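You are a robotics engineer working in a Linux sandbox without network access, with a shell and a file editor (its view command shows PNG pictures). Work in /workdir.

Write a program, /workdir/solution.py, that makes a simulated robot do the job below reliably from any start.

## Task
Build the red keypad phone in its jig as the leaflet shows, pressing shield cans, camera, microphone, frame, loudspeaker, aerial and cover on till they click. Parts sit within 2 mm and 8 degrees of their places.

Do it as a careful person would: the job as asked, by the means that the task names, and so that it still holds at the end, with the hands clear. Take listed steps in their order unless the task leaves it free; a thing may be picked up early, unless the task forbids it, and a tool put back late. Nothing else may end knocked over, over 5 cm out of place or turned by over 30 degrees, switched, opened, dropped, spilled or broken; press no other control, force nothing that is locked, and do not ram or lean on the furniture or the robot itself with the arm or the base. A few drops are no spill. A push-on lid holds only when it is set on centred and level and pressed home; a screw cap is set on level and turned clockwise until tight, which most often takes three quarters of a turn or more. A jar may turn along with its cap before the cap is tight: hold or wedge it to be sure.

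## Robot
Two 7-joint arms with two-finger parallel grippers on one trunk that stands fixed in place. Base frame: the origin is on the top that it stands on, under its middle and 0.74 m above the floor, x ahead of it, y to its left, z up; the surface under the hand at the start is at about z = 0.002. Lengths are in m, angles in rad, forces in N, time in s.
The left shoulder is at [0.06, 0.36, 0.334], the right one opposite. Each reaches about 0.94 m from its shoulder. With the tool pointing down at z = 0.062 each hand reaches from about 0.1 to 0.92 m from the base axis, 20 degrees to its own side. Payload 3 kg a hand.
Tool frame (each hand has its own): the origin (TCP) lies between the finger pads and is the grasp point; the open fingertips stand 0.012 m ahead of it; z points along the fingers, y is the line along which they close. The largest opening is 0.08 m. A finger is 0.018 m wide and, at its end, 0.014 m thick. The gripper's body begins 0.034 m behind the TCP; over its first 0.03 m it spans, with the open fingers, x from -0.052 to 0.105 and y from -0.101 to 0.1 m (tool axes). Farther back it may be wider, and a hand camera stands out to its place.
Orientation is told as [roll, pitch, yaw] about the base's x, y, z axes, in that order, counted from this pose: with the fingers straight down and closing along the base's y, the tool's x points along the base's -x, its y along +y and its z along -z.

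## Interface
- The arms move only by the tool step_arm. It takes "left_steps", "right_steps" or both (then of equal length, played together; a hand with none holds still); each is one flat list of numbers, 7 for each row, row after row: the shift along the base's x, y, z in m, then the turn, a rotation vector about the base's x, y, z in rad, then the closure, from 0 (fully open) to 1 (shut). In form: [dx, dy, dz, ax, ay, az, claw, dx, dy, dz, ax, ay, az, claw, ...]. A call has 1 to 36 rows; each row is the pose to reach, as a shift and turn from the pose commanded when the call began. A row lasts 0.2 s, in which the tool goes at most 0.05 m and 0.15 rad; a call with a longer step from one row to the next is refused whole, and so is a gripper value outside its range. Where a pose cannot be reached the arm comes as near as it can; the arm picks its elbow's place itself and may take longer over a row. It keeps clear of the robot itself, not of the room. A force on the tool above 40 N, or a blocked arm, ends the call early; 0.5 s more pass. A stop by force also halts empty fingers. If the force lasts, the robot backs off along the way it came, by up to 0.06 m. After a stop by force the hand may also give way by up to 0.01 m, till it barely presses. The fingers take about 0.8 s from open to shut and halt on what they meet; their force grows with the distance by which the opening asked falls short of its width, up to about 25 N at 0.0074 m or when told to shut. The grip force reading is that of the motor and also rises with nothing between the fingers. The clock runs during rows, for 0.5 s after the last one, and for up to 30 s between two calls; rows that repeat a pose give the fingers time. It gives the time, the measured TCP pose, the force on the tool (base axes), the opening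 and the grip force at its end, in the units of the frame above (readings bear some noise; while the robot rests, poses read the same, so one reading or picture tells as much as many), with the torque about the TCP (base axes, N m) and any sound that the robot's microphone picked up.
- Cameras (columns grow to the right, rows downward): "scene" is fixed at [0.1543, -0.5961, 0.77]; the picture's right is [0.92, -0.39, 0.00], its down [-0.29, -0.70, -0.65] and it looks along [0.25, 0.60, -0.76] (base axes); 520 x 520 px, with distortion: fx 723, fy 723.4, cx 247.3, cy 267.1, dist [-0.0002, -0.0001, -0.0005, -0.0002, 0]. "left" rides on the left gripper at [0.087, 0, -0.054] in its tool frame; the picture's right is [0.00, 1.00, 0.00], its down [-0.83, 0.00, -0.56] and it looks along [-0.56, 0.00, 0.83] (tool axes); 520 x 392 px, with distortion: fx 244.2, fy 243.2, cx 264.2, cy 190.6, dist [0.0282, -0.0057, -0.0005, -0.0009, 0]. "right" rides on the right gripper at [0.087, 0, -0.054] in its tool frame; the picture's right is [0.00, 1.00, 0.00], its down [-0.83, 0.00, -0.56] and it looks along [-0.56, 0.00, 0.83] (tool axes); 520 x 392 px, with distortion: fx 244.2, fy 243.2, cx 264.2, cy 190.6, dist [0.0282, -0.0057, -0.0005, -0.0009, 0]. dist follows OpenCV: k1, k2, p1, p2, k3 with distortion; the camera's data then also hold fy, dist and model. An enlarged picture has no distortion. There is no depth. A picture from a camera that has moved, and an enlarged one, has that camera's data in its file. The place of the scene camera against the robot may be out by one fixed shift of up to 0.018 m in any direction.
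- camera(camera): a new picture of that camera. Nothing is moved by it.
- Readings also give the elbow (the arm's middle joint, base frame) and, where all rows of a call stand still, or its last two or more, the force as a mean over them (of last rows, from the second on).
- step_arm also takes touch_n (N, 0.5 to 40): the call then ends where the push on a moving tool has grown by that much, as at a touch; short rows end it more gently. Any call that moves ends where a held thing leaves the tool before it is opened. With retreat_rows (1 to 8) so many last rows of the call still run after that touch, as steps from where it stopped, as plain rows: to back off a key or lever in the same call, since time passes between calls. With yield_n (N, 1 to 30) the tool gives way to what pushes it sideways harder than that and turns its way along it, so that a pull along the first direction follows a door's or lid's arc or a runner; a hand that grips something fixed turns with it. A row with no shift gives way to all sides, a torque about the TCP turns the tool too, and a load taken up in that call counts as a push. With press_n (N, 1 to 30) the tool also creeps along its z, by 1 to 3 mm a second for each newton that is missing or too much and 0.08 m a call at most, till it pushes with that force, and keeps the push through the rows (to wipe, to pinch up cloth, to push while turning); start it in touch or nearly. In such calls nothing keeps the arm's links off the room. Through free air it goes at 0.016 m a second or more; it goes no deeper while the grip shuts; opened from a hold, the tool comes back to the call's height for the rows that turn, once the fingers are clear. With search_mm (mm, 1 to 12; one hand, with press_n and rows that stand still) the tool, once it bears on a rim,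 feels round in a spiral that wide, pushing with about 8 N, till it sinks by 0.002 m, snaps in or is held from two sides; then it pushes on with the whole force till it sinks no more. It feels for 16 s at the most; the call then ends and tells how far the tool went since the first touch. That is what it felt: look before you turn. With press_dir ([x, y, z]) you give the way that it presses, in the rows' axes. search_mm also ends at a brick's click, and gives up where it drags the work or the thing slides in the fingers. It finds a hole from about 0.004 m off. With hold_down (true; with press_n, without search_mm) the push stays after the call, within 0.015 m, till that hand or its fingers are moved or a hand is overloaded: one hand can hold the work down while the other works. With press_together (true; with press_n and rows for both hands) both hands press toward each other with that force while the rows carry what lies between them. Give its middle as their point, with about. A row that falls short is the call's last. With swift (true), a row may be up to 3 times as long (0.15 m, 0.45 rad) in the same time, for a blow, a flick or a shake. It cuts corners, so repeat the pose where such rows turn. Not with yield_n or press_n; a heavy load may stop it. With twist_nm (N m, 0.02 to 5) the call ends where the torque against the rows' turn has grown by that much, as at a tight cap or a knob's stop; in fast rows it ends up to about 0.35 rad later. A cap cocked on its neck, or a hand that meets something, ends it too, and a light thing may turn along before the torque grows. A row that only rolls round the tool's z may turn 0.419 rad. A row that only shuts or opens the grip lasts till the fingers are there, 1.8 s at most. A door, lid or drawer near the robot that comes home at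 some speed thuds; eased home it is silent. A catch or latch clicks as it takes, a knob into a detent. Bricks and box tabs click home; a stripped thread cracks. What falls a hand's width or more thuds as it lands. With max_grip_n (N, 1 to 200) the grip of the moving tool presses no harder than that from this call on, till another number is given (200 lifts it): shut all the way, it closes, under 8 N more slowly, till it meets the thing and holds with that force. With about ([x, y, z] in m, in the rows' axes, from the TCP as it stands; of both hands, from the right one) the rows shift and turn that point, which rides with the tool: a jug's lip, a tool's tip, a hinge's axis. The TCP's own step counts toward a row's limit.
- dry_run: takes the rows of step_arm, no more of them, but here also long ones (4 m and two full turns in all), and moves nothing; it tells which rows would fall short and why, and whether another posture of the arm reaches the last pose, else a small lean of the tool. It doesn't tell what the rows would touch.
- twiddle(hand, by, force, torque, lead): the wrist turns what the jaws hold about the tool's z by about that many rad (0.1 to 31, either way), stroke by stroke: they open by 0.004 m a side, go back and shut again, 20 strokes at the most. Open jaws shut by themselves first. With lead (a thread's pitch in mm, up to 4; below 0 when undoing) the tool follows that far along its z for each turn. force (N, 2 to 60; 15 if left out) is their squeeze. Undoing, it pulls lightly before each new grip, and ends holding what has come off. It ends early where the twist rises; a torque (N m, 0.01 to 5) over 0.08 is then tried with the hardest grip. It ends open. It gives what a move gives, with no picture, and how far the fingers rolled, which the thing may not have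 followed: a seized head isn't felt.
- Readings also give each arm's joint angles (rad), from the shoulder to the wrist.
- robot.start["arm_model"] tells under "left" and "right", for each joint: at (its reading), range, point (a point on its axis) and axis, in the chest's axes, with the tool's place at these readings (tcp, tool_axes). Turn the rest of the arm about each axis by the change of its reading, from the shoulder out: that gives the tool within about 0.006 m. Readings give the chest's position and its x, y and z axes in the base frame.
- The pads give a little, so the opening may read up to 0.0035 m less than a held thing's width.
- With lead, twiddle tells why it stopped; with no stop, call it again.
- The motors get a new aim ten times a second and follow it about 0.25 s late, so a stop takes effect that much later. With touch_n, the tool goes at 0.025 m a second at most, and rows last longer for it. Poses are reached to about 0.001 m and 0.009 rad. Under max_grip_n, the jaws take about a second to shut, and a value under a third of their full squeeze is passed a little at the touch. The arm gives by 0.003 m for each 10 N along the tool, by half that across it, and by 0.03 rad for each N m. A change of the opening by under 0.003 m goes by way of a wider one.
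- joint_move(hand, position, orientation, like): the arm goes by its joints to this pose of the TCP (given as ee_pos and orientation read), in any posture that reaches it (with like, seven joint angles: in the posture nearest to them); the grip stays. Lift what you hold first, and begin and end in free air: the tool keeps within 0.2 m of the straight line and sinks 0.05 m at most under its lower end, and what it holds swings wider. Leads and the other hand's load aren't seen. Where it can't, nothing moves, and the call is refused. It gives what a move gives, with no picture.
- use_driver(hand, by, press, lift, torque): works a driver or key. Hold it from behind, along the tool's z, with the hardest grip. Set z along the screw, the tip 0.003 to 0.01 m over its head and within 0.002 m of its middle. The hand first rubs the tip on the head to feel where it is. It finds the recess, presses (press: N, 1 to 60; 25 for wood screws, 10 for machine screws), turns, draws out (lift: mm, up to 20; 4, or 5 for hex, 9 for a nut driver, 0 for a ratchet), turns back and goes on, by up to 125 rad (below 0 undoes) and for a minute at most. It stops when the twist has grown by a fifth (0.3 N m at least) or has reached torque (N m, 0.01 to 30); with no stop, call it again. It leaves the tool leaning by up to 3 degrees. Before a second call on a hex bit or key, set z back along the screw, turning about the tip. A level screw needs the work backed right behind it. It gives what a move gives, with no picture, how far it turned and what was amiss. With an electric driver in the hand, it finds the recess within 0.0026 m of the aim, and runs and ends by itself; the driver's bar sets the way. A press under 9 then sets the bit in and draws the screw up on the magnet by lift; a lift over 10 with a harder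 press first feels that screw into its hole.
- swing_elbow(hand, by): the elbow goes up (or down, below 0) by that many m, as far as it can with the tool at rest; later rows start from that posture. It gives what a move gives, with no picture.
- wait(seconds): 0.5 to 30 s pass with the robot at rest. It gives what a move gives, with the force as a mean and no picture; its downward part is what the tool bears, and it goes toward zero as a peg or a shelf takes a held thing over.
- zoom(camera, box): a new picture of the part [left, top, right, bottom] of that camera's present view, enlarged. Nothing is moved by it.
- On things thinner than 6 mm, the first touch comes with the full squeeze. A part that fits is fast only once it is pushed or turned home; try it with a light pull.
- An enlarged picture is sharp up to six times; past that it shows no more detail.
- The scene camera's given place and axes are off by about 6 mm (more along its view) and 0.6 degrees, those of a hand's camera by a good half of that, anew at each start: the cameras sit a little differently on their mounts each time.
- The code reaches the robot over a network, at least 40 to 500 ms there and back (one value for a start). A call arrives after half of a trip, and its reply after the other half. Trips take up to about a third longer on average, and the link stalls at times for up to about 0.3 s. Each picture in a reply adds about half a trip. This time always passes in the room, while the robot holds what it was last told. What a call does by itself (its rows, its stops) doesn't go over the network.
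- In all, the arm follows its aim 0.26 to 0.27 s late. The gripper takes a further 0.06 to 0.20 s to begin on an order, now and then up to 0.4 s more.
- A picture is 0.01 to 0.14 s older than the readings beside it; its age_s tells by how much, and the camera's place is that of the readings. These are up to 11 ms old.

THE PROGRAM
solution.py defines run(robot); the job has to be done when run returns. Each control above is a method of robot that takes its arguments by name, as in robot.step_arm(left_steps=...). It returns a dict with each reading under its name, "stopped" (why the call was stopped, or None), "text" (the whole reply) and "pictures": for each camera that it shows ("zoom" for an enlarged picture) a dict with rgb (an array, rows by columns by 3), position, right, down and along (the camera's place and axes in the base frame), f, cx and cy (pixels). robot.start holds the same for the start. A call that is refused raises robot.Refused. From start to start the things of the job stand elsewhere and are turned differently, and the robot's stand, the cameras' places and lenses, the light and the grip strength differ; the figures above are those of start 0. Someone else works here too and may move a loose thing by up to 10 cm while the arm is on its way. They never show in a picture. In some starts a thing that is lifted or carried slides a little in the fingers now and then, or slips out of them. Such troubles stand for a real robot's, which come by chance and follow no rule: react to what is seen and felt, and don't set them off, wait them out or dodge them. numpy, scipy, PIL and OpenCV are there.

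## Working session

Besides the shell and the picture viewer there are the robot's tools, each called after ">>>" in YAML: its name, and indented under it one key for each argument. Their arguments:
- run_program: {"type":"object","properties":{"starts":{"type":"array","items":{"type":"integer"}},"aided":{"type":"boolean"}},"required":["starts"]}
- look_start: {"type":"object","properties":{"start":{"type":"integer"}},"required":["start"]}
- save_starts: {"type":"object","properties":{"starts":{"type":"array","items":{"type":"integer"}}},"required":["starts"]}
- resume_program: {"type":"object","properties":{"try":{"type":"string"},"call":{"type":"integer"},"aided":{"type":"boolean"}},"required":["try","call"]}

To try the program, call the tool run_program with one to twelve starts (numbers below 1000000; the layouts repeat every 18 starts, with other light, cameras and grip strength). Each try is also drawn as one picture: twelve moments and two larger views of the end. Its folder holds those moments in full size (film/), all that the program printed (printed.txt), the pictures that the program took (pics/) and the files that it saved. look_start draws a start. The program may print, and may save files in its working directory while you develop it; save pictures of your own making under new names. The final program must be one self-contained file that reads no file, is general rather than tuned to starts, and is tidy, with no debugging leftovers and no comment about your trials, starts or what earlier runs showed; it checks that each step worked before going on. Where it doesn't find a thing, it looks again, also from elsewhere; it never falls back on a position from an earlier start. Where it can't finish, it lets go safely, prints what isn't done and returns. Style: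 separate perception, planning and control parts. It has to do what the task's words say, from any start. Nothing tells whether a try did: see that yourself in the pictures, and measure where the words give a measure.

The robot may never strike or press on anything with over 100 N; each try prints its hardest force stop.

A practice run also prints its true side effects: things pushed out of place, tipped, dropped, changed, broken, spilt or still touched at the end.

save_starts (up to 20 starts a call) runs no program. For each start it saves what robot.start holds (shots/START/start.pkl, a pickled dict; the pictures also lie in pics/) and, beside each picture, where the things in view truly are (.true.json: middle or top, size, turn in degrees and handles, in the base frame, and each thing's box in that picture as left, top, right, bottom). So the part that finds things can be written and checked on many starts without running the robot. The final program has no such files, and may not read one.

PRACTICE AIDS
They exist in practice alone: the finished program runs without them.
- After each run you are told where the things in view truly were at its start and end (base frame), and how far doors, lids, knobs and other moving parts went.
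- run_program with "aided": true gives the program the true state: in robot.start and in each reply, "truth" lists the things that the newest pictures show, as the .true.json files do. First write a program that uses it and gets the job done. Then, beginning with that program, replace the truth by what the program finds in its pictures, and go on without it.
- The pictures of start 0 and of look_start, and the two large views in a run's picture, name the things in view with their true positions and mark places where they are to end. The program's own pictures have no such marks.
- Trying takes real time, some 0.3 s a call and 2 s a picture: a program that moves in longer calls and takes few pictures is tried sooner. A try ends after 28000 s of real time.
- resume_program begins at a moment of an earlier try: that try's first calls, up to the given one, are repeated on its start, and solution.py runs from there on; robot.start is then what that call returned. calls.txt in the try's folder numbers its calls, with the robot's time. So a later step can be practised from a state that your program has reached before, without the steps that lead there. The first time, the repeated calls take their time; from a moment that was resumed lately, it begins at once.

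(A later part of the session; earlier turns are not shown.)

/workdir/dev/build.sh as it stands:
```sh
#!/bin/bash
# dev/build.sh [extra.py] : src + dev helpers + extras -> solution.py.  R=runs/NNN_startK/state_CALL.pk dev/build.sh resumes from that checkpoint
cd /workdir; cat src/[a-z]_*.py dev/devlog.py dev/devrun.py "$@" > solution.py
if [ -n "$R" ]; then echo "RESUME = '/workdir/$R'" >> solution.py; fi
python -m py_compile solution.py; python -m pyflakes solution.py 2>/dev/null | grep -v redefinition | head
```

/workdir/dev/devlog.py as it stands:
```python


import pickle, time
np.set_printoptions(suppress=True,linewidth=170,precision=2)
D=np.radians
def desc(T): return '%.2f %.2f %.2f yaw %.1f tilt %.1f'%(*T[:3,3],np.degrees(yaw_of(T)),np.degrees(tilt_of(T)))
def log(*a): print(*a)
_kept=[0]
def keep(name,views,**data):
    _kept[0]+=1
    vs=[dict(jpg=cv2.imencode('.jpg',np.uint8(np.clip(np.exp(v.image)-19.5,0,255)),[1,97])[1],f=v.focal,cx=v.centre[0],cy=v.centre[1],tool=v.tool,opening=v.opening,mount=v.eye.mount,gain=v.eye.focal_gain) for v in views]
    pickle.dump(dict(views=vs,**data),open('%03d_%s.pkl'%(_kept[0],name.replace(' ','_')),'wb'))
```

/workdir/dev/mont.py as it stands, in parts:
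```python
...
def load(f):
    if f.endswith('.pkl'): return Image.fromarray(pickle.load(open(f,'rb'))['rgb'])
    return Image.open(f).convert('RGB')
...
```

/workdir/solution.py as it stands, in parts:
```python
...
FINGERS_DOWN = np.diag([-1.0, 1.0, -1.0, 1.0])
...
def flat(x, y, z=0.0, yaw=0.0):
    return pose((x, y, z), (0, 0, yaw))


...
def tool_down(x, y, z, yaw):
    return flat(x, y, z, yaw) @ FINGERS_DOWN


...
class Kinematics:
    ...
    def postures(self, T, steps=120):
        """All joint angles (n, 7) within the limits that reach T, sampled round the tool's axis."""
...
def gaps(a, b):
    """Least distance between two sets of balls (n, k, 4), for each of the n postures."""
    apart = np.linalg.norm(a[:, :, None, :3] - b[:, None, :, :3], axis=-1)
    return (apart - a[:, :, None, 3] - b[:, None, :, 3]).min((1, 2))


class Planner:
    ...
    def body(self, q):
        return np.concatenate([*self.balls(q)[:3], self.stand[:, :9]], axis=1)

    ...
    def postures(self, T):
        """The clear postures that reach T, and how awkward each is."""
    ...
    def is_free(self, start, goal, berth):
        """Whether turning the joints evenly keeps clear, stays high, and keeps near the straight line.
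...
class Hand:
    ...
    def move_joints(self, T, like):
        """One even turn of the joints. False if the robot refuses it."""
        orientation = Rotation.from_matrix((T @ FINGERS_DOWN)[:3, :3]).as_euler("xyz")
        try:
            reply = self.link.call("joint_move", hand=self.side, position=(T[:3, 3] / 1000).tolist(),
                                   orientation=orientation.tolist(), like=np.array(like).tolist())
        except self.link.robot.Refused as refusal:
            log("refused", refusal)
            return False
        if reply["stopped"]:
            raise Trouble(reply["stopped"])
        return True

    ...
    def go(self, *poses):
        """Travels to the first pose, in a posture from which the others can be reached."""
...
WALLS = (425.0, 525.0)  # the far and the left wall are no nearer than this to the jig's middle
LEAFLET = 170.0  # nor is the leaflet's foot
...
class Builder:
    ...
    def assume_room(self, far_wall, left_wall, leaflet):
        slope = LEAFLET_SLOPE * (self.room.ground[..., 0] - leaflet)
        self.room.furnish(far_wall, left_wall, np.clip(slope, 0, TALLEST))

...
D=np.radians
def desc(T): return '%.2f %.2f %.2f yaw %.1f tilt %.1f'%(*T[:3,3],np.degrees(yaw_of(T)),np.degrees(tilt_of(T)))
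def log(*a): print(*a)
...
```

>>> run_program:
  starts: [4,7,9,10,11,12,13,14,15,16,17]
  aided: true

```text
start 4: the program ran to its end; ended at 286 s after 294 calls; force stops 0; side effects: none; picture: runs/036_start4/film.png
truly, at the start (base frame, m): front shell middle [0.452, 0.708, 0.006], turned 133.0 degrees; earpiece middle [0.193, 0.27, 0.015], turned -75.0 degrees; earphone jack middle [0.183, 0.126, 0.016], turned -75.0 degrees; torch module middle [0.101, 0.248, 0.016], turned -75.0 degrees; sim card middle [0.133, 0.126, 0.013], turned -75.0 degrees; phone battery middle [0.443, 0.084, 0.006], turned -72.0 degrees; large shield can middle [0.144, 0.09, 0.006], turned -41.0 degrees; small shield can middle [0.217, 0.179, 0.012], turned -75.0 degrees; inner frame middle [0.38, 0.409, 0.005], turned 7.0 degrees; round loudspeaker middle [0.159, 0.217, 0.016], turned -75.0 degrees; aerial middle [0.117, 0.188, 0.015], turned -75.0 degrees; back cover middle [0.398, 0.231, 0.008], turned -8.0 degrees; leaflet middle [0.552, 0.355, 0.135], turned -90.0 degrees; eyecup middle [0.435, -0.08, 0.012], turned -90.0 degrees; pillar middle [0.345, -0.095, 0.086], turned -90.0 degrees; clamp knob middle [0.315, 0.0, 0.014], turned -90.0 degrees
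truly, at the end (base frame, m): front shell middle [0.452, 0.708, 0.006], turned 133.0 degrees; earphone jack middle [0.183, 0.126, 0.016], turned -75.0 degrees; torch module middle [0.101, 0.248, 0.016], turned -75.0 degrees; sim card middle [0.133, 0.126, 0.013], turned -75.0 degrees; phone battery middle [0.443, 0.084, 0.006], turned -72.0 degrees; large shield can middle [0.144, 0.09, 0.006], turned -41.0 degrees; inner frame middle [0.38, 0.409, 0.005], turned 7.0 degrees; aerial middle [0.117, 0.188, 0.015], turned -75.0 degrees; back cover middle [0.398, 0.231, 0.008], turned -8.0 degrees; small parts mat middle [0.165, 0.194, 0.008], turned -75.0 degrees; stage plate middle [0.225, 0.0, 0.006], turned -90.0 degrees; clamp knob middle [0.315, 0.0, 0.014], turned -90.0 degrees; gooseneck light middle [0.225, -0.103, 0.048], turned -90.0 degrees; gooseneck light middle [0.285, -0.103, 0.048], turned -90.0 degrees; peg rack middle [0.285, -0.095, 0.013], turned -90.0 degrees; pillar middle [0.345, -0.095, 0.086], turned -90.0 degrees
othing moved
refused it found no way there; nothing moved
refused it found no way there; nothing moved
refused it found no way there; nothing moved
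refused it found no way there; nothing moved
refused it found no way there; nothing moved
refused it found no way there; nothing moved
refused it found no way there; nothing moved
refused it found no way there; nothing moved
refused it found no way there; nothing moved
refused it found no way there; nothing moved
the right hand finds no way
the right hand finds no way
refused it found no way there; nothing moved
refused it found no way there; nothing moved
refused it found no way there; nothing moved
refused it found no way there; nothing moved
refused it found no way there; nothing moved
refused it found no way there; nothing moved
refused it found no way there; nothing moved
refused it found no way there; nothing moved
refused it found no way there; nothing moved
refused it found no way there; nothing moved
refused it found no way there; nothing moved
refused it found no way there; nothing moved
refused it found no way there; nothing moved
refused it found no way there; nothing moved
refused it found no way there; nothing moved
refused it found no way there; nothing moved
the right hand finds no way
the right hand finds no way
refused it found no way there; nothing moved
refused it found no way there; nothing moved
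refused it found no way there; nothing moved
refused it found no way there; nothing moved
refused it found no way there; nothing moved
refused it found no way there; nothing moved
refused it found no way there; nothing moved
refused it found no way there; nothing moved
refused it found no way there; nothing moved
refused it found no way there; nothing moved
refused it found no way there; nothing moved
refused it found no way there; nothing moved
refused it found no way there; nothing moved
refused it found no way there; nothing moved
refused it found no way there; nothing moved
refused it found no way there; nothing moved
the right hand finds no way
calibrated right 0 None [0. 0. 0.] [0. 0. 0.] 1.0000 [0.]
state 138 144.03 89.27 2.00 yaw -41.4 tilt 0.0
   steep ['0.51', '0.06', '0.06'] 0.65 0.87 0.00 yaw -179.9 tilt 0.0
   found 144.40 90.47 4.63 yaw -42.9 tilt 19.1 sup 0.87 like 0.99
CAN 144.40 90.47 4.63 yaw -42.9 tilt 19.1 [ 0.08 -0.32  0.94] {'name': 'large shield can', 'centre': [0.144, 0.09, 0.006], 'size': [0.024, 0.02, 0.003], 'yaw': -41.0, 'tilt': 19, 'foot_top_z': [0.0, 0.013]}
state 149

start 7: the program did not end by itself; ended at 146 s after 117 calls; force stops 0; side effects: none; picture: runs/036_start7/film.png
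truly, at the start (base frame, m): front shell middle [0.423, 0.701, 0.006], turned 90.0 degrees; display middle [0.205, 0.594, 0.015], turned -120.0 degrees; earpiece middle [0.364, 0.31, 0.015], turned -100.0 degrees; circuit board middle [0.241, 0.668, 0.015], turned -114.0 degrees; vibration motor middle [0.303, 0.227, 0.015], turned -100.0 degrees; earphone jack middle [0.295, 0.184, 0.016], turned -100.0 degrees; torch module middle [0.272, 0.328, 0.016], turned -100.0 degrees; sim card middle [0.25, 0.204, 0.013], turned -100.0 degrees; phone battery middle [0.438, 0.218, 0.006], turned 12.0 degrees; large shield can middle [0.142, 0.276, 0.001], turned 36.0 degrees; small shield can middle [0.348, 0.217, 0.012], turned -100.0 degrees; phone camera middle [0.341, 0.176, 0.016], turned -100.0 degrees; microphone middle [0.319, 0.322, 0.014], turned -100.0 degrees; inner frame middle [0.382, 0.562, 0.005], turned 15.0 degrees; round loudspeaker middle [0.311, 0.276, 0.016], turned -100.0 degrees; aerial middle [0.261, 0.267, 0.015], turned -100.0 degrees
truly, at the end (base frame, m): front shell middle [0.423, 0.701, 0.006], turned 90.0 degrees; keypad middle [0.169, 0.523, 0.015], turned -113.0 degrees; display middle [0.205, 0.594, 0.015], turned -120.0 degrees; earpiece middle [0.364, 0.31, 0.015], turned -100.0 degrees; circuit board middle [0.241, 0.668, 0.015], turned -114.0 degrees; vibration motor middle [0.303, 0.227, 0.015], turned -100.0 degrees; earphone jack middle [0.295, 0.184, 0.016], turned -100.0 degrees; torch module middle [0.272, 0.328, 0.016], turned -100.0 degrees; sim card middle [0.25, 0.204, 0.013], turned -100.0 degrees; phone battery middle [0.438, 0.218, 0.006], turned 12.0 degrees; large shield can middle [0.142, 0.276, 0.001], turned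 36.0 degrees; small shield can middle [0.348, 0.217, 0.012], turned -100.0 degrees; phone camera middle [0.341, 0.176, 0.016], turned -100.0 degrees; microphone middle [0.319, 0.322, 0.014], turned -100.0 degrees; inner frame middle [0.382, 0.562, 0.005], turned 15.0 degrees; round loudspeaker middle [0.311, 0.276, 0.016], turned -100.0 degrees
calibrated left 11 ('315.06 420.09 2.00 yaw -90.1 tilt 0.0', 'sup 0.79') [3.58 2.51 0.06] [ 4.61 -0.57  3.21] 1.0034 [0.15 0.11 0.17]
the right hand finds no way
refused it found no way there; nothing moved
refused it found no way there; nothing moved
refused it found no way there; nothing moved
refused it found no way there; nothing moved
refused it found no way there; nothing moved
refused it found no way there; nothing moved
refused it found no way there; nothing moved
refused it found no way there; nothing moved
refused it found no way there; nothing moved
refused it found no way there; nothing moved
refused it found no way there; nothing moved
refused it found no way there; nothing moved
refused it found no way there; nothing moved
refused it found no way there; nothing moved
refused it found no way there; nothing moved
refused it found no way there; nothing moved
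the right hand finds no way
calibrated right 2 None [0. 0. 0.] [0. 0. 0.] 1.0000 [0.04 0.01 0.18]

start 9: the program ran to its end; ended at 163 s after 122 calls; force stops 0; side effects: none; picture: runs/036_start9/film.png
truly, at the start (base frame, m): front shell middle [0.509, 0.274, 0.006], turned 5.0 degrees; keypad middle [0.323, 0.146, 0.015], turned -73.0 degrees; display middle [0.304, 0.224, 0.015], turned -80.0 degrees; earpiece middle [0.227, -0.076, 0.015], turned -54.0 degrees; circuit board middle [0.284, 0.303, 0.015], turned -74.0 degrees; vibration motor middle [0.243, -0.177, 0.015], turned -54.0 degrees; earphone jack middle [0.269, -0.213, 0.016], turned -54.0 degrees; torch module middle [0.149, -0.129, 0.016], turned -54.0 degrees; sim card middle [0.223, -0.231, 0.013], turned -54.0 degrees; phone battery middle [0.394, -0.245, 0.006], turned 41.0 degrees; large shield can middle [0.496, 0.057, 0.01], turned -57.0 degrees; small shield can middle [0.282, -0.152, 0.012], turned -54.0 degrees; phone camera middle [0.306, -0.186, 0.016], turned -54.0 degrees; inner frame middle [0.485, 0.099, 0.005], turned -5.0 degrees; round loudspeaker middle [0.214, -0.137, 0.016], turned -54.0 degrees; aerial middle [0.186, -0.179, 0.015], turned -54.0 degrees
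truly, at the end (base frame, m): front shell middle [0.509, 0.274, 0.006], turned 5.0 degrees; keypad middle [0.323, 0.146, 0.015], turned -73.0 degrees; display middle [0.304, 0.224, 0.015], turned -80.0 degrees; earpiece middle [0.227, -0.076, 0.015], turned -54.0 degrees; circuit board middle [0.284, 0.303, 0.015], turned -74.0 degrees; vibration motor middle [0.243, -0.177, 0.015], turned -54.0 degrees; earphone jack middle [0.269, -0.213, 0.016], turned -54.0 degrees; torch module middle [0.149, -0.129, 0.016], turned -54.0 degrees; sim card middle [0.223, -0.231, 0.013], turned -54.0 degrees; phone battery middle [0.394, -0.245, 0.006], turned 41.0 degrees; large shield can middle [0.496, 0.057, 0.01], turned -57.0 degrees; small shield can middle [0.282, -0.152, 0.012], turned -54.0 degrees; phone camera middle [0.306, -0.186, 0.016], turned -54.0 degrees; inner frame middle [0.485, 0.099, 0.005], turned -5.0 degrees; round loudspeaker middle [0.214, -0.137, 0.016], turned -54.0 degrees; aerial middle [0.186, -0.179, 0.015], turned -54.0 degrees
calibrated right 11 ('315.06 19.99 2.00 yaw -90.0 tilt 0.0', 'sup 0.81') [-0.91  0.72 -5.14] [-0.62  2.81  1.85] 1.0011 [0.17 0.1  0.16]
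calibrated left 11 ('315.24 20.06 2.00 yaw -90.1 tilt 0.0', 'sup 0.80') [0.12 0.66 0.28] [5.9  1.48 1.58] 1.0018 [0.15 0.1  0.13]
state 115 496.81 58.12 2.00 yaw -56.3 tilt 0.0
   steep ['0.39', '0.06', '0.04'] 0.50 -0.50 0.00 yaw 179.3 tilt 0.0
   found 496.48 57.19 7.94 yaw -57.0 tilt 6.8 sup 0.87 like 1.00
CAN 496.48 57.19 7.94 yaw -57.0 tilt 6.8 [-0.09  0.08  0.99] {'name': 'large shield can', 'centre': [0.496, 0.057, 0.01], 'size': [0.024, 0.02, 0.003], 'yaw': -57.0, 'tilt': 7, 'foot_top_z': [0.007, 0.012]}
state 121

start 10: the program ran to its end; ended at 181 s after 142 calls; force stops 0; side effects: none; picture: runs/036_start10/film.png
truly, at the start (base frame, m): front shell middle [0.547, 0.325, 0.006], turned 146.0 degrees; keypad middle [0.247, 0.14, 0.015], turned -80.0 degrees; display middle [0.238, 0.219, 0.015], turned -87.0 degrees; earpiece middle [0.364, -0.122, 0.015], turned -87.0 degrees; circuit board middle [0.228, 0.301, 0.015], turned -81.0 degrees; vibration motor middle [0.323, -0.217, 0.015], turned -87.0 degrees; earphone jack middle [0.325, -0.261, 0.016], turned -87.0 degrees; torch module middle [0.27, -0.125, 0.016], turned -87.0 degrees; sim card middle [0.277, -0.251, 0.013], turned -87.0 degrees; phone battery middle [0.151, -0.042, 0.004], turned -91.0 degrees; large shield can middle [0.134, -0.115, 0.001], turned 41.0 degrees; small shield can middle [0.369, -0.216, 0.012], turned -87.0 degrees; phone camera middle [0.371, -0.258, 0.016], turned -87.0 degrees; inner frame middle [0.396, 0.127, 0.005], turned -156.0 degrees; round loudspeaker middle [0.321, -0.167, 0.016], turned -87.0 degrees; aerial middle [0.274, -0.187, 0.015], turned -87.0 degrees
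truly, at the end (base frame, m): front shell middle [0.547, 0.325, 0.006], turned 146.0 degrees; keypad middle [0.247, 0.14, 0.015], turned -80.0 degrees; display middle [0.238, 0.219, 0.015], turned -87.0 degrees; earpiece middle [0.364, -0.122, 0.015], turned -87.0 degrees; circuit board middle [0.228, 0.301, 0.015], turned -81.0 degrees; torch module middle [0.27, -0.125, 0.016], turned -87.0 degrees; phone battery middle [0.151, -0.042, 0.004], turned -91.0 degrees; large shield can middle [0.134, -0.115, 0.001], turned 41.0 degrees; phone camera middle [0.371, -0.258, 0.016], turned -87.0 degrees; inner frame middle [0.396, 0.127, 0.005], turned -156.0 degrees; back cover middle [0.457, -0.059, 0.008], turned -4.0 degrees; small parts mat middle [0.322, -0.191, 0.008], turned -87.0 degrees; clamp knob middle [0.365, -0.35, 0.014], turned -90.0 degrees; ribbed parts mat middle [0.238, 0.219, 0.008], turned -83.0 degrees; peg rack middle [0.335, -0.445, 0.013], turned -90.0 degrees; pillar middle [0.395, -0.445, 0.086], turned -90.0 degrees
calibrated right 11 ('315.04 20.00 2.00 yaw -90.0 tilt 0.0', 'sup 0.81') [-1.56  2.6  -3.94] [ 3.09  2.25 -2.36] 1.0004 [0.12 0.18 0.3 ]
calibrated left 11 ('315.09 20.11 2.00 yaw -90.1 tilt 0.0', 'sup 0.80') [ 0.52 -2.71  2.79] [-1.2   1.44 -4.67] 1.0011 [0.17 0.16 0.23]
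state 117 135.02 -114.79 2.00 yaw -138.5 tilt 0.0
   steep ['0.18'] -0.94 -2.41 -0.00 yaw -89.7 tilt 0.0
refused it found no way there; nothing moved
refused it found no way there; nothing moved
refused it found no way there; nothing moved
refused it found no way there; nothing moved
refused it found no way there; nothing moved
refused it found no way there; nothing moved
refused it found no way there; nothing moved
refused it found no way there; nothing moved
   found 135.13 -113.63 -0.49 yaw 131.1 tilt 11.5 sup 0.41 like 0.98
CAN 135.13 -113.63 -0.49 yaw -48.9 tilt 11.5 [-0.14  0.14  0.98] {'name': 'large shield can', 'centre': [0.134, -0.115, 0.001], 'size': [0.024, 0.02, 0.003], 'yaw': 41.0, 'tilt': 0, 'foot_top_z': [0.0, 0.003]}
state 133

start 11: the program ran to its end; ended at 145 s after 123 calls; force stops 0; side effects: none; picture: runs/036_start11/film.png
truly, at the start (base frame, m): front shell middle [0.484, 0.356, 0.006], turned -133.0 degrees; keypad middle [0.239, 0.184, 0.015], turned -103.0 degrees; display middle [0.261, 0.26, 0.015], turned -110.0 degrees; earpiece middle [0.318, -0.105, 0.015], turned -112.0 degrees; circuit board middle [0.284, 0.339, 0.015], turned -104.0 degrees; vibration motor middle [0.24, -0.172, 0.015], turned -112.0 degrees; earphone jack middle [0.224, -0.213, 0.016], turned -112.0 degrees; torch module middle [0.232, -0.067, 0.016], turned -112.0 degrees; phone battery middle [0.416, -0.224, 0.006], turned 123.0 degrees; large shield can middle [0.356, 0.06, 0.013], turned 72.0 degrees; small shield can middle [0.282, -0.192, 0.012], turned -112.0 degrees; phone camera middle [0.266, -0.231, 0.016], turned -112.0 degrees; microphone middle [0.277, -0.084, 0.014], turned -112.0 degrees; inner frame middle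 [0.427, 0.101, 0.005], turned 8.0 degrees; round loudspeaker middle [0.259, -0.126, 0.016], turned -112.0 degrees; aerial middle [0.208, -0.125, 0.015], turned -112.0 degrees
truly, at the end (base frame, m): front shell middle [0.484, 0.356, 0.006], turned -133.0 degrees; keypad middle [0.239, 0.184, 0.015], turned -103.0 degrees; display middle [0.261, 0.26, 0.015], turned -110.0 degrees; earpiece middle [0.318, -0.105, 0.015], turned -112.0 degrees; circuit board middle [0.284, 0.339, 0.015], turned -104.0 degrees; vibration motor middle [0.24, -0.172, 0.015], turned -112.0 degrees; earphone jack middle [0.224, -0.213, 0.016], turned -112.0 degrees; sim card middle [0.184, -0.184, 0.013], turned -112.0 degrees; phone battery middle [0.416, -0.224, 0.006], turned 123.0 degrees; large shield can middle [0.356, 0.06, 0.013], turned 72.0 degrees; small shield can middle [0.282, -0.192, 0.012], turned -112.0 degrees; phone camera middle [0.266, -0.231, 0.016], turned -112.0 degrees; microphone middle [0.277, -0.084, 0.014], turned -112.0 degrees; inner frame middle [0.427, 0.101, 0.005], turned 8.0 degrees; round loudspeaker middle [0.259, -0.126, 0.016], turned -112.0 degrees; back cover middle [0.445, -0.062, 0.008], turned -14.0 degrees
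calibrated right 11 ('315.04 20.01 2.00 yaw -90.1 tilt 0.0', 'sup 0.78') [3.12 0.65 1.77] [0.66 3.91 2.63] 1.0030 [0.12 0.16 0.14]
calibrated left 11 ('315.08 19.98 2.00 yaw -90.1 tilt 0.0', 'sup 0.79') [ 1.44  1.63 -1.84] [-8.54  0.45  1.96] 1.0030 [0.12 0.15 0.12]
state 116 359.06 53.70 2.00 yaw -108.9 tilt 0.0
   steep ['0.30', '0.17', '0.13'] -7.04 -3.43 0.00 yaw -178.8 tilt 0.0
   found 356.77 60.33 11.83 yaw -108.4 tilt 0.3 sup 0.85 like 0.99
CAN 356.77 60.34 11.83 yaw -108.3 tilt 0.0 [-0.  0.  1.] {'name': 'large shield can', 'centre': [0.356, 0.06, 0.013], 'size': [0.024, 0.02, 0.003], 'yaw': 72.0, 'tilt': 0, 'foot_top_z': [0.012, 0.015]}
state 122

start 12: the program ran to its end; ended at 189 s after 187 calls; force stops 0; side effects: none; picture: runs/036_start12/film.png
truly, at the start (base frame, m): front shell middle [0.437, 0.563, 0.006], turned 0.0 degrees; keypad middle [0.228, 0.466, 0.015], turned -81.0 degrees; earpiece middle [0.34, 0.245, 0.015], turned -86.0 degrees; circuit board middle [0.212, 0.627, 0.015], turned -82.0 degrees; vibration motor middle [0.3, 0.15, 0.015], turned -86.0 degrees; earphone jack middle [0.303, 0.106, 0.016], turned -86.0 degrees; torch module middle [0.246, 0.241, 0.016], turned -86.0 degrees; sim card middle [0.254, 0.115, 0.013], turned -86.0 degrees; phone battery middle [0.429, 0.096, 0.006], turned -30.0 degrees; large shield can middle [0.346, 0.367, 0.012], turned 102.0 degrees; small shield can middle [0.346, 0.151, 0.012], turned -86.0 degrees; phone camera middle [0.349, 0.109, 0.016], turned -86.0 degrees; microphone middle [0.294, 0.246, 0.014], turned -86.0 degrees; inner frame middle [0.435, 0.413, 0.005], turned -13.0 degrees; round loudspeaker middle [0.297, 0.2, 0.016], turned -86.0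 degrees; aerial middle [0.25, 0.179, 0.015], turned -86.0 degrees
truly, at the end (base frame, m): front shell middle [0.437, 0.563, 0.006], turned 0.0 degrees; keypad middle [0.228, 0.466, 0.015], turned -81.0 degrees; earpiece middle [0.34, 0.245, 0.015], turned -86.0 degrees; circuit board middle [0.212, 0.627, 0.015], turned -82.0 degrees; vibration motor middle [0.3, 0.15, 0.015], turned -86.0 degrees; torch module middle [0.246, 0.241, 0.016], turned -86.0 degrees; sim card middle [0.254, 0.115, 0.013], turned -86.0 degrees; phone battery middle [0.429, 0.096, 0.006], turned -30.0 degrees; large shield can middle [0.346, 0.367, 0.012], turned 102.0 degrees; small shield can middle [0.346, 0.151, 0.012], turned -86.0 degrees; microphone middle [0.294, 0.246, 0.014], turned -86.0 degrees; inner frame middle [0.435, 0.413, 0.005], turned -13.0 degrees; round loudspeaker middle [0.297, 0.2, 0.016], turned -86.0 degrees; aerial middle [0.25, 0.179, 0.015], turned -86.0 degrees; back cover middle [0.453, 0.259, 0.008], turned 6.0 degrees; small parts mat middle [0.298, 0.176, 0.008], turned -86.0 degrees
g moved
refused it found no way there; nothing moved
refused it found no way there; nothing moved
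refused it found no way there; nothing moved
refused it found no way there; nothing moved
refused it found no way there; nothing moved
refused it found no way there; nothing moved
refused it found no way there; nothing moved
refused it found no way there; nothing moved
refused it found no way there; nothing moved
refused it found no way there; nothing moved
refused it found no way there; nothing moved
refused it found no way there; nothing moved
refused it found no way there; nothing moved
refused it found no way there; nothing moved
refused it found no way there; nothing moved
refused it found no way there; nothing moved
refused it found no way there; nothing moved
refused it found no way there; nothing moved
refused it found no way there; nothing moved
refused it found no way there; nothing moved
refused it found no way there; nothing moved
refused it found no way there; nothing moved
the right hand finds no way
refused it found no way there; nothing moved
refused it found no way there; nothing moved
refused it found no way there; nothing moved
refused it found no way there; nothing moved
refused it found no way there; nothing moved
refused it found no way there; nothing moved
refused it found no way there; nothing moved
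refused it found no way there; nothing moved
refused it found no way there; nothing moved
refused it found no way there; nothing moved
refused it found no way there; nothing moved
refused it found no way there; nothing moved
refused it found no way there; nothing moved
refused it found no way there; nothing moved
refused it found no way there; nothing moved
refused it found no way there; nothing moved
the right hand finds no way
refused it found no way there; nothing moved
refused it found no way there; nothing moved
refused it found no way there; nothing moved
refused it found no way there; nothing moved
calibrated right 9 ('315.03 320.22 2.00 yaw -90.3 tilt 0.0', 'sup 0.77') [-2.33 -2.69  5.7 ] [-1.14 -0.86  2.45] 1.0039 [0.19 0.16 0.12]
state 134 347.73 363.27 2.00 yaw -72.9 tilt 0.0
   steep ['0.25', '0.10', '0.05'] -4.94 1.55 -0.00 yaw -174.4 tilt 0.0
   found 346.45 366.59 10.85 yaw -81.6 tilt 42.5 sup 0.78 like 0.94
CAN 346.45 366.59 10.85 yaw -81.6 tilt 42.5 [-0.01  0.68  0.74] {'name': 'large shield can', 'centre': [0.346, 0.367, 0.012], 'size': [0.024, 0.02, 0.003], 'yaw': 102.0, 'tilt': 42, 'foot_top_z': [0.002, 0.022]}
state 142

start 13: the program ran to its end; ended at 128 s after 123 calls; force stops 0; side effects: none; picture: runs/036_start13/film.png
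truly, at the start (base frame, m): front shell middle [0.489, 0.365, 0.006], turned 156.0 degrees; keypad middle [0.203, 0.137, 0.015], turned -120.0 degrees; display middle [0.246, 0.205, 0.015], turned -127.0 degrees; earpiece middle [0.35, -0.109, 0.015], turned -91.0 degrees; circuit board middle [0.29, 0.274, 0.015], turned -121.0 degrees; vibration motor middle [0.302, -0.2, 0.015], turned -91.0 degrees; earphone jack middle [0.301, -0.244, 0.016], turned -91.0 degrees; torch module middle [0.257, -0.105, 0.016], turned -91.0 degrees; sim card middle [0.253, -0.231, 0.013], turned -91.0 degrees; phone battery middle [0.118, -0.194, 0.004], turned 137.0 degrees; large shield can middle [0.482, -0.211, 0.003], turned 73.0 degrees; small shield can middle [0.348, -0.203, 0.012], turned -91.0 degrees; phone camera middle [0.347, -0.245, 0.016], turned -91.0 degrees; inner frame middle [0.454, 0.171, 0.005], turned -156.0 degrees; round loudspeaker middle [0.303, -0.15, 0.016], turned -91.0 degrees; aerial middle [0.255, -0.167, 0.015], turned -91.0 degrees
truly, at the end (base frame, m): front shell middle [0.489, 0.365, 0.006], turned 156.0 degrees; keypad middle [0.203, 0.137, 0.015], turned -120.0 degrees; display middle [0.246, 0.205, 0.015], turned -127.0 degrees; earpiece middle [0.35, -0.109, 0.015], turned -91.0 degrees; circuit board middle [0.29, 0.274, 0.015], turned -121.0 degrees; vibration motor middle [0.302, -0.2, 0.015], turned -91.0 degrees; earphone jack middle [0.301, -0.244, 0.016], turned -91.0 degrees; torch module middle [0.257, -0.105, 0.016], turned -91.0 degrees; sim card middle [0.253, -0.231, 0.013], turned -91.0 degrees; large shield can middle [0.482, -0.211, 0.003], turned 73.0 degrees; small shield can middle [0.348, -0.203, 0.012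], turned -91.0 degrees; phone camera middle [0.347, -0.245, 0.016], turned -91.0 degrees; inner frame middle [0.454, 0.171, 0.005], turned -156.0 degrees; round loudspeaker middle [0.303, -0.15, 0.016], turned -91.0 degrees; aerial middle [0.255, -0.167, 0.015], turned -91.0 degrees; back cover middle [0.481, -0.076, 0.008], turned -1.0 degrees
calibrated right 11 ('315.07 20.08 2.00 yaw -89.9 tilt 0.0', 'sup 0.81') [-2.01  3.   -4.32] [-10.08   2.59  11.08] 1.0007 [0.16 0.14 0.14]
calibrated left 11 ('315.04 20.20 2.00 yaw -90.0 tilt 0.0', 'sup 0.81') [ 0.12 -2.03 -6.69] [-0.   -1.52  1.39] 1.0016 [0.13 0.12 0.14]
state 115 481.65 -209.99 2.00 yaw -106.4 tilt 0.0
   steep ['0.78'] 0.51 0.61 0.00 yaw 179.9 tilt 0.0
   found 482.15 -210.63 2.01 yaw -106.5 tilt 0.3 sup 0.92 like 0.97
CAN 482.21 -210.63 2.00 yaw -106.6 tilt 0.0 [0. 0. 1.] {'name': 'large shield can', 'centre': [0.482, -0.211, 0.003], 'size': [0.024, 0.02, 0.003], 'yaw': 73.0, 'tilt': 0, 'foot_top_z': [0.002, 0.005]}
state 122

start 14: the program ran to its end; ended at 138 s after 124 calls; force stops 0; side effects: none; picture: runs/036_start14/film.png
truly, at the start (base frame, m): front shell middle [0.492, 0.319, 0.006], turned -97.0 degrees; keypad middle [0.29, 0.162, 0.015], turned -58.0 degrees; display middle [0.251, 0.232, 0.015], turned -65.0 degrees; earpiece middle [0.292, -0.098, 0.015], turned -64.0 degrees; circuit board middle [0.211, 0.304, 0.015], turned -59.0 degrees; vibration motor middle [0.292, -0.201, 0.015], turned -64.0 degrees; earphone jack middle [0.311, -0.241, 0.016], turned -64.0 degrees; torch module middle [0.207, -0.138, 0.016], turned -64.0 degrees; sim card middle [0.262, -0.251, 0.013], turned -64.0 degrees; phone battery middle [0.464, -0.271, 0.006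], turned 19.0 degrees; large shield can middle [0.254, -0.11, 0.011], turned 7.0 degrees; small shield can middle [0.334, -0.183, 0.012], turned -64.0 degrees; phone camera middle [0.352, -0.221, 0.016], turned -64.0 degrees; inner frame middle [0.473, 0.177, 0.005], turned 151.0 degrees; round loudspeaker middle [0.27, -0.156, 0.016], turned -64.0 degrees; aerial middle [0.234, -0.194, 0.015], turned -64.0 degrees
truly, at the end (base frame, m): front shell middle [0.492, 0.319, 0.006], turned -97.0 degrees; keypad middle [0.29, 0.162, 0.015], turned -58.0 degrees; display middle [0.251, 0.232, 0.015], turned -65.0 degrees; earpiece middle [0.292, -0.098, 0.015], turned -64.0 degrees; circuit board middle [0.211, 0.304, 0.015], turned -59.0 degrees; earphone jack middle [0.311, -0.241, 0.016], turned -64.0 degrees; torch module middle [0.207, -0.138, 0.016], turned -64.0 degrees; sim card middle [0.262, -0.251, 0.013], turned -64.0 degrees; phone battery middle [0.464, -0.271, 0.006], turned 19.0 degrees; large shield can middle [0.254, -0.11, 0.011], turned 7.0 degrees; small shield can middle [0.334, -0.183, 0.012], turned -64.0 degrees; microphone middle [0.25, -0.113, 0.015], turned -65.0 degrees; inner frame middle [0.473, 0.177, 0.005], turned 151.0 degrees; round loudspeaker middle [0.27, -0.156, 0.016], turned -64.0 degrees; aerial middle [0.234, -0.194, 0.015], turned -64.0 degrees; back cover middle [0.432, -0.123, 0.008], turned 179.0 degrees
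calibrated right 11 ('315.11 20.16 2.00 yaw -90.0 tilt 0.0', 'sup 0.80') [0.63 2.73 5.65] [3.04 1.09 5.58] 1.0022 [0.22 0.16 0.12]
calibrated left 11 ('315.22 20.14 2.00 yaw -89.9 tilt 0.0', 'sup 0.79') [-0.67 -1.58  6.59] [ 6.56 -1.04 -6.9 ] 1.0001 [0.15 0.16 0.26]
state 117 254.38 -111.97 2.00 yaw -170.4 tilt 0.0
   steep ['0.39', '0.12', '0.08'] -1.78 -2.53 -0.00 yaw 176.1 tilt 0.0
   found 253.99 -109.83 10.07 yaw -172.5 tilt 15.9 sup 0.84 like 0.92
CAN 253.99 -109.83 10.07 yaw -172.5 tilt 15.9 [0.25 0.12 0.96] {'name': 'large shield can', 'centre': [0.254, -0.11, 0.011], 'size': [0.024, 0.02, 0.003], 'yaw': 7.0, 'tilt': 16, 'foot_top_z': [0.006, 0.016]}
state 123

start 15: the simulator could not run this start; take another

start 16: the simulator could not run this start; take another

start 17: the program ran to its end; ended at 144 s after 124 calls; force stops 0; side effects: none; picture: runs/036_start17/film.png
truly, at the start (base frame, m): front shell middle [0.481, 0.342, 0.006], turned -144.0 degrees; keypad middle [0.271, 0.149, 0.015], turned -79.0 degrees; display middle [0.261, 0.228, 0.015], turned -86.0 degrees; earpiece middle [0.319, -0.127, 0.015], turned -85.0 degrees; circuit board middle [0.249, 0.309, 0.015], turned -80.0 degrees; vibration motor middle [0.281, -0.223, 0.015], turned -85.0 degrees; earphone jack middle [0.285, -0.267, 0.016], turned -85.0 degrees; torch module middle [0.225, -0.133, 0.016], turned -85.0 degrees; sim card middle [0.236, -0.259, 0.013], turned -85.0 degrees; phone battery middle [0.414, -0.266, 0.006], turned 103.0 degrees; large shield can middle [0.397, -0.163, 0.003], turned 35.0 degrees; small shield can middle [0.327, -0.221, 0.012], turned -85.0 degrees; phone camera middle [0.331, -0.263,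 0.016], turned -85.0 degrees; inner frame middle [0.426, 0.106, 0.005], turned 8.0 degrees; round loudspeaker middle [0.277, -0.173, 0.016], turned -85.0 degrees; aerial middle [0.231, -0.195, 0.015], turned -85.0 degrees
truly, at the end (base frame, m): front shell middle [0.481, 0.342, 0.006], turned -144.0 degrees; keypad middle [0.271, 0.149, 0.015], turned -79.0 degrees; display middle [0.261, 0.228, 0.015], turned -86.0 degrees; earpiece middle [0.319, -0.127, 0.015], turned -85.0 degrees; circuit board middle [0.249, 0.309, 0.015], turned -80.0 degrees; vibration motor middle [0.281, -0.223, 0.015], turned -85.0 degrees; torch module middle [0.225, -0.133, 0.016], turned -85.0 degrees; phone battery middle [0.414, -0.266, 0.006], turned 103.0 degrees; large shield can middle [0.397, -0.163, 0.003], turned 35.0 degrees; small shield can middle [0.327, -0.221, 0.012], turned -85.0 degrees; phone camera middle [0.331, -0.263, 0.016], turned -85.0 degrees; inner frame middle [0.426, 0.106, 0.005], turned 8.0 degrees; round loudspeaker middle [0.277, -0.173, 0.016], turned -85.0 degrees; aerial middle [0.231, -0.195, 0.015], turned -85.0 degrees; back cover middle [0.451, -0.086, 0.008], turned 0.0 degrees; small parts mat middle [0.279, -0.197, 0.008], turned -85.0 degrees
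calibrated right 11 ('315.15 19.89 2.00 yaw -89.9 tilt 0.0', 'sup 0.80') [2.59 2.58 1.82] [-1.07  4.63 -1.87] 1.0047 [0.18 0.18 0.11]
calibrated left 11 ('315.24 20.07 2.00 yaw -90.0 tilt 0.0', 'sup 0.81') [-1.3   2.48 -2.47] [1.12 4.61 1.52] 1.0003 [0.18 0.17 0.15]
state 116 396.82 -163.52 2.00 yaw -145.0 tilt 0.0
   steep ['0.81'] -0.18 0.18 0.00 yaw 179.8 tilt 0.0
   found 397.05 -163.50 1.90 yaw -145.2 tilt 0.5 sup 0.90 like 1.00
CAN 397.12 -163.39 2.00 yaw -145.3 tilt 0.0 [0. 0. 1.] {'name': 'large shield can', 'centre': [0.397, -0.163, 0.003], 'size': [0.024, 0.02, 0.003], 'yaw': 35.0, 'tilt': 0, 'foot_top_z': [0.002, 0.005]}
state 123
```

```bash
cd /workdir
grep -n "" runs/036_start4/calls.txt | sed -n 70,125p | awk '{printf "%s %s %s | ", $1,$2,$4}'; grep -v ^refused runs/036_start4/printed.txt | head -20; grep -v ^refused runs/036_start12/printed.txt | head -20
```

```text
70:70 81.5 wait | 71:71 81.6 zoom | 72:72 85.4 joint_move | 73:73 86.5 wait | 74:74 86.6 zoom | 75:75 88.0 joint_move | 76:76 89.4 joint_move | 77:77 90.5 wait | 78:78 90.6 zoom | 79:79 92.1 joint_move | 80:80 93.2 wait | 81:81 93.3 zoom | 82:82 99.9 joint_move | 83:83 102.6 joint_move | 84:84 107.1 joint_move | 85:85 109.3 joint_move | 86:86 110.8 joint_move | 87:87 112.1 joint_move | 88:88 114.6 joint_move | 89:89 116.8 joint_move | 90:90 118.1 joint_move | 91:91 120.1 joint_move | 92:92 121.6 joint_move | 93:93 122.8 joint_move | 94:94 124.0 joint_move | 95:95 125.8 joint_move | 96:96 129.6 joint_move | 97:97 131.9 joint_move | 98:98 135.8 joint_move | 99:99 138.4 joint_move | 100:100 140.5 joint_move | 101:101 142.2 joint_move | 102:102 143.3 joint_move | 103:103 144.4 joint_move | 104:104 147.8 joint_move | 105:105 149.8 joint_move | 106:106 151.4 joint_move | 107:107 152.6 joint_move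 | 108:108 155.4 joint_move | 109:109 156.8 joint_move | 110:110 158.0 joint_move | 111:111 162.3 joint_move | 112:112 163.5 joint_move | 113:113 165.1 joint_move | 114:114 167.2 joint_move | 115:115 168.9 joint_move | 116:116 170.0 joint_move | 117:117 171.1 joint_move | 118:118 176.1 joint_move | 119:119 179.5 joint_move | 120:120 181.6 joint_move | 121:121 183.2 joint_move | 122:122 184.9 joint_move | 123:123 186.3 joint_move | 124:124 189.4 joint_move | 125:125 191.8 joint_move | calibrated left 10 ('265.10 370.08 2.00 yaw -90.2 tilt 0.0', 'sup 0.77') [ 1.59 -1.85 -3.8 ] [-1.42 -4.26  2.43] 1.0032 [0.11 0.14 0.15]
the right hand finds no way
the right hand finds no way
the right hand finds no way
the right hand finds no way
the right hand finds no way
the right hand finds no way
the right hand finds no way
the right hand finds no way
the right hand finds no way
the right hand finds no way
the right hand finds no way
calibrated right 0 None [0. 0. 0.] [0. 0. 0.] 1.0000 [0.]
state 138 144.03 89.27 2.00 yaw -41.4 tilt 0.0
   steep ['0.51', '0.06', '0.06'] 0.65 0.87 0.00 yaw -179.9 tilt 0.0
   found 144.40 90.47 4.63 yaw -42.9 tilt 19.1 sup 0.87 like 0.99
CAN 144.40 90.47 4.63 yaw -42.9 tilt 19.1 [ 0.08 -0.32  0.94] {'name': 'large shield can', 'centre': [0.144, 0.09, 0.006], 'size': [0.024, 0.02, 0.003], 'yaw': -41.0, 'tilt': 19, 'foot_top_z': [0.0, 0.013]}
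state 149
calibrated left 11 ('314.90 320.05 2.00 yaw -90.1 tilt 0.0', 'sup 0.77') [ 0.96  1.76 -0.96] [-0.35 -0.49 -3.17] 0.9993 [0.12 0.12 0.14]
the right hand finds no way
the right hand finds no way
calibrated right 9 ('315.03 320.22 2.00 yaw -90.3 tilt 0.0', 'sup 0.77') [-2.33 -2.69  5.7 ] [-1.14 -0.86  2.45] 1.0039 [0.19 0.16 0.12]
state 134 347.73 363.27 2.00 yaw -72.9 tilt 0.0
   steep ['0.25', '0.10', '0.05'] -4.94 1.55 -0.00 yaw -174.4 tilt 0.0
   found 346.45 366.59 10.85 yaw -81.6 tilt 42.5 sup 0.78 like 0.94
CAN 346.45 366.59 10.85 yaw -81.6 tilt 42.5 [-0.01  0.68  0.74] {'name': 'large shield can', 'centre': [0.346, 0.367, 0.012], 'size': [0.024, 0.02, 0.003], 'yaw': 102.0, 'tilt': 42, 'foot_top_z': [0.002, 0.022]}
state 142
```

View /workdir/runs/036_start4/film.png

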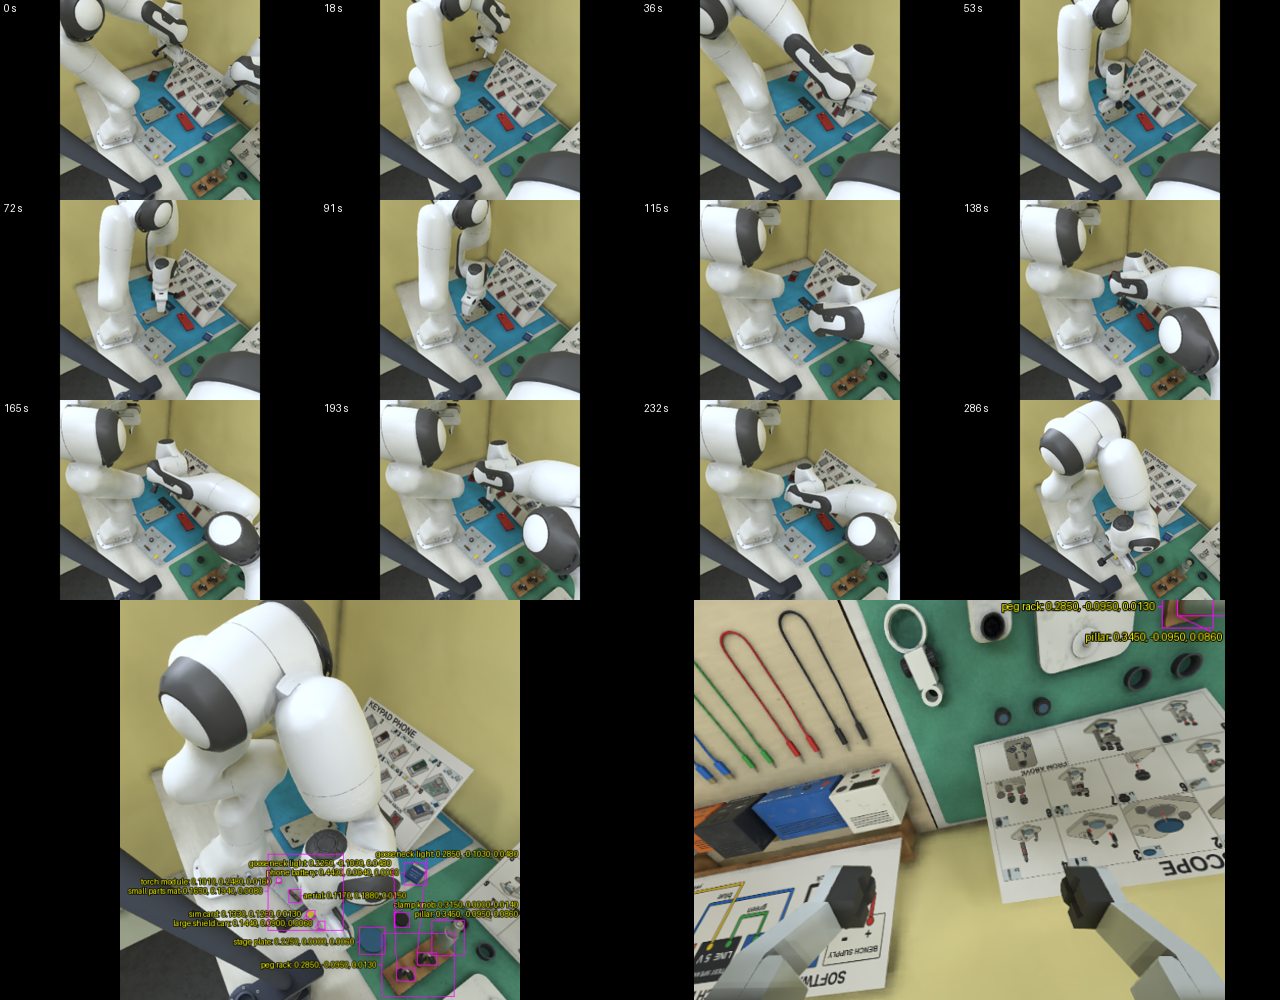

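```bash
cd /workdir && cat > tmp/r.py <<'E'
def run(robot):
    if "arm_model" not in robot.start: robot.start["arm_model"]=pickle.load(open("/workdir/shots/4/start.pkl","rb"))["arm_model"]
    b=Builder(robot); x,y=265.,370.
    b.bench.jig.pose=flat(x,y,2,-np.pi/2); b.assume_room(x + WALLS[0], y + WALLS[1], x + LEAFLET)
    o,h=b.arms.hands; P=h.planner
    DATA=[]; rng=np.random.default_rng(1)
    for ang in (None,0,75):
        if ang is not None:
            h.go(tool_down(350,-100,300,0)); o.planner.other=P.body(h.joints)
            a=D(ang); o.go(tool_down(60+320*np.cos(a),360+320*np.sin(a),480,a))
        P.other=o.planner.body(o.joints); log('left',o.joints)
        h.go(tool_down(330,150,120,0.5))
        n=0
        while n<36:
            T=tool_down(rng.uniform(170,340),rng.uniform(200,420),rng.uniform(60,170),rng.uniform(-2,3))
            q,c=P.postures(T)
            if not len(q): continue
            g=q[np.argmin(c+0.6*np.linalg.norm(q-h.joints,axis=1))]
            gap=gaps(P.body(g)[:,:-9],P.other)[0]
            if gap>110 or not P.is_free(h.joints,g,0): continue
            q0=h.joints; ok=h.move_joints(T,g); n+=1
            s=np.linspace(0,1,15)[:,None]; gp=gaps(P.body(q0+s*(g-q0))[:,:-9],P.other).min()
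            DATA.append((ok,q0,g,h.joints,o.joints)); log(ok,'gap %.0f path %.0f'%(gap,gp),desc(T@FINGERS_DOWN))
    pickle.dump(DATA,open('moves.pkl','wb'))
E
dev/build.sh tmp/r.py; sed -i 's/^            log("refused", refusal)/            pass/' solution.py
```

```text
(no output)
```

>>> resume_program:
  try: "036_start4"
  call: 84
  aided: true

```text
start 4: the program crashed; ended at 113 s after 2 calls; force stops 0; side effects: none; picture: runs/037_start4/film.png
truly, at the start (base frame, m): front shell middle [0.452, 0.708, 0.006], turned 133.0 degrees; earpiece middle [0.193, 0.27, 0.015], turned -75.0 degrees; earphone jack middle [0.183, 0.126, 0.016], turned -75.0 degrees; torch module middle [0.101, 0.248, 0.016], turned -75.0 degrees; sim card middle [0.133, 0.126, 0.013], turned -75.0 degrees; phone battery middle [0.443, 0.084, 0.006], turned -72.0 degrees; large shield can middle [0.144, 0.09, 0.006], turned -41.0 degrees; small shield can middle [0.217, 0.179, 0.012], turned -75.0 degrees; inner frame middle [0.38, 0.409, 0.005], turned 7.0 degrees; round loudspeaker middle [0.159, 0.217, 0.016], turned -75.0 degrees; aerial middle [0.117, 0.188, 0.015], turned -75.0 degrees; back cover middle [0.398, 0.231, 0.008], turned -8.0 degrees; leaflet middle [0.552, 0.355, 0.135], turned -90.0 degrees; eyecup middle [0.435, -0.08, 0.012], turned -90.0 degrees; pillar middle [0.345, -0.095, 0.086], turned -90.0 degrees; clamp knob middle [0.315, 0.0, 0.014], turned -90.0 degrees
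truly, at the end (base frame, m): front shell middle [0.452, 0.708, 0.006], turned 133.0 degrees; earpiece middle [0.193, 0.27, 0.015], turned -75.0 degrees; vibration motor middle [0.172, 0.169, 0.015], turned -75.0 degrees; earphone jack middle [0.183, 0.126, 0.016], turned -75.0 degrees; torch module middle [0.101, 0.248, 0.016], turned -75.0 degrees; sim card middle [0.133, 0.126, 0.013], turned -75.0 degrees; phone battery middle [0.443, 0.084, 0.006], turned -72.0 degrees; large shield can middle [0.144, 0.09, 0.006], turned -41.0 degrees; small shield can middle [0.217, 0.179, 0.012], turned -75.0 degrees; phone camera middle [0.227, 0.138, 0.016], turned -75.0 degrees; microphone middle [0.147, 0.262, 0.014], turned -75.0 degrees; inner frame middle [0.38, 0.409, 0.005], turned 7.0 degrees; round loudspeaker middle [0.159, 0.217, 0.016], turned -75.0 degrees; aerial middle [0.117, 0.188, 0.015], turned -75.0 degrees; back cover middle [0.398, 0.231, 0.008], turned -8.0 degrees; small parts mat middle [0.165, 0.194, 0.008], turned -75.0 degrees
left [-1.03 -0.77 -0.02  2.5  -0.01  1.4   0.01]
Traceback (most recent call last):
  File "solution.py", line 2243, in run
    s=np.linspace(0,1,15)[:,None]; gp=gaps(P.body(q0+s*(g-q0))[:,:-9],P.other).min()
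                                           ~~~~~~^^^^^^^^^^^^^
  File "solution.py", line 1251, in body
    return np.concatenate([*self.balls(q)[:3], self.stand[:, :9]], axis=1)
           ~~~~~~~~~~~~~~^^^^^^^^^^^^^^^^^^^^^^^^^^^^^^^^^^^^^^^^^^^^^^^^^
ValueError: all the input array dimensions except for the concatenation axis must match exactly, but along dimension 0, the array at index 0 has size 15 and the array at index 3 has size 1
```

```bash
cd /workdir && sed -i 's/gp=gaps(P.body(q0+s\*(g-q0))\[:,:-9\],P.other).min()/gp=gaps(np.concatenate(P.balls(q0+s*(g-q0))[:3],axis=1),P.other).min()/' tmp/r.py && dev/build.sh tmp/r.py; sed -i 's/^            log("refused", refusal)/            pass/' solution.py
```

```text
(no output)
```

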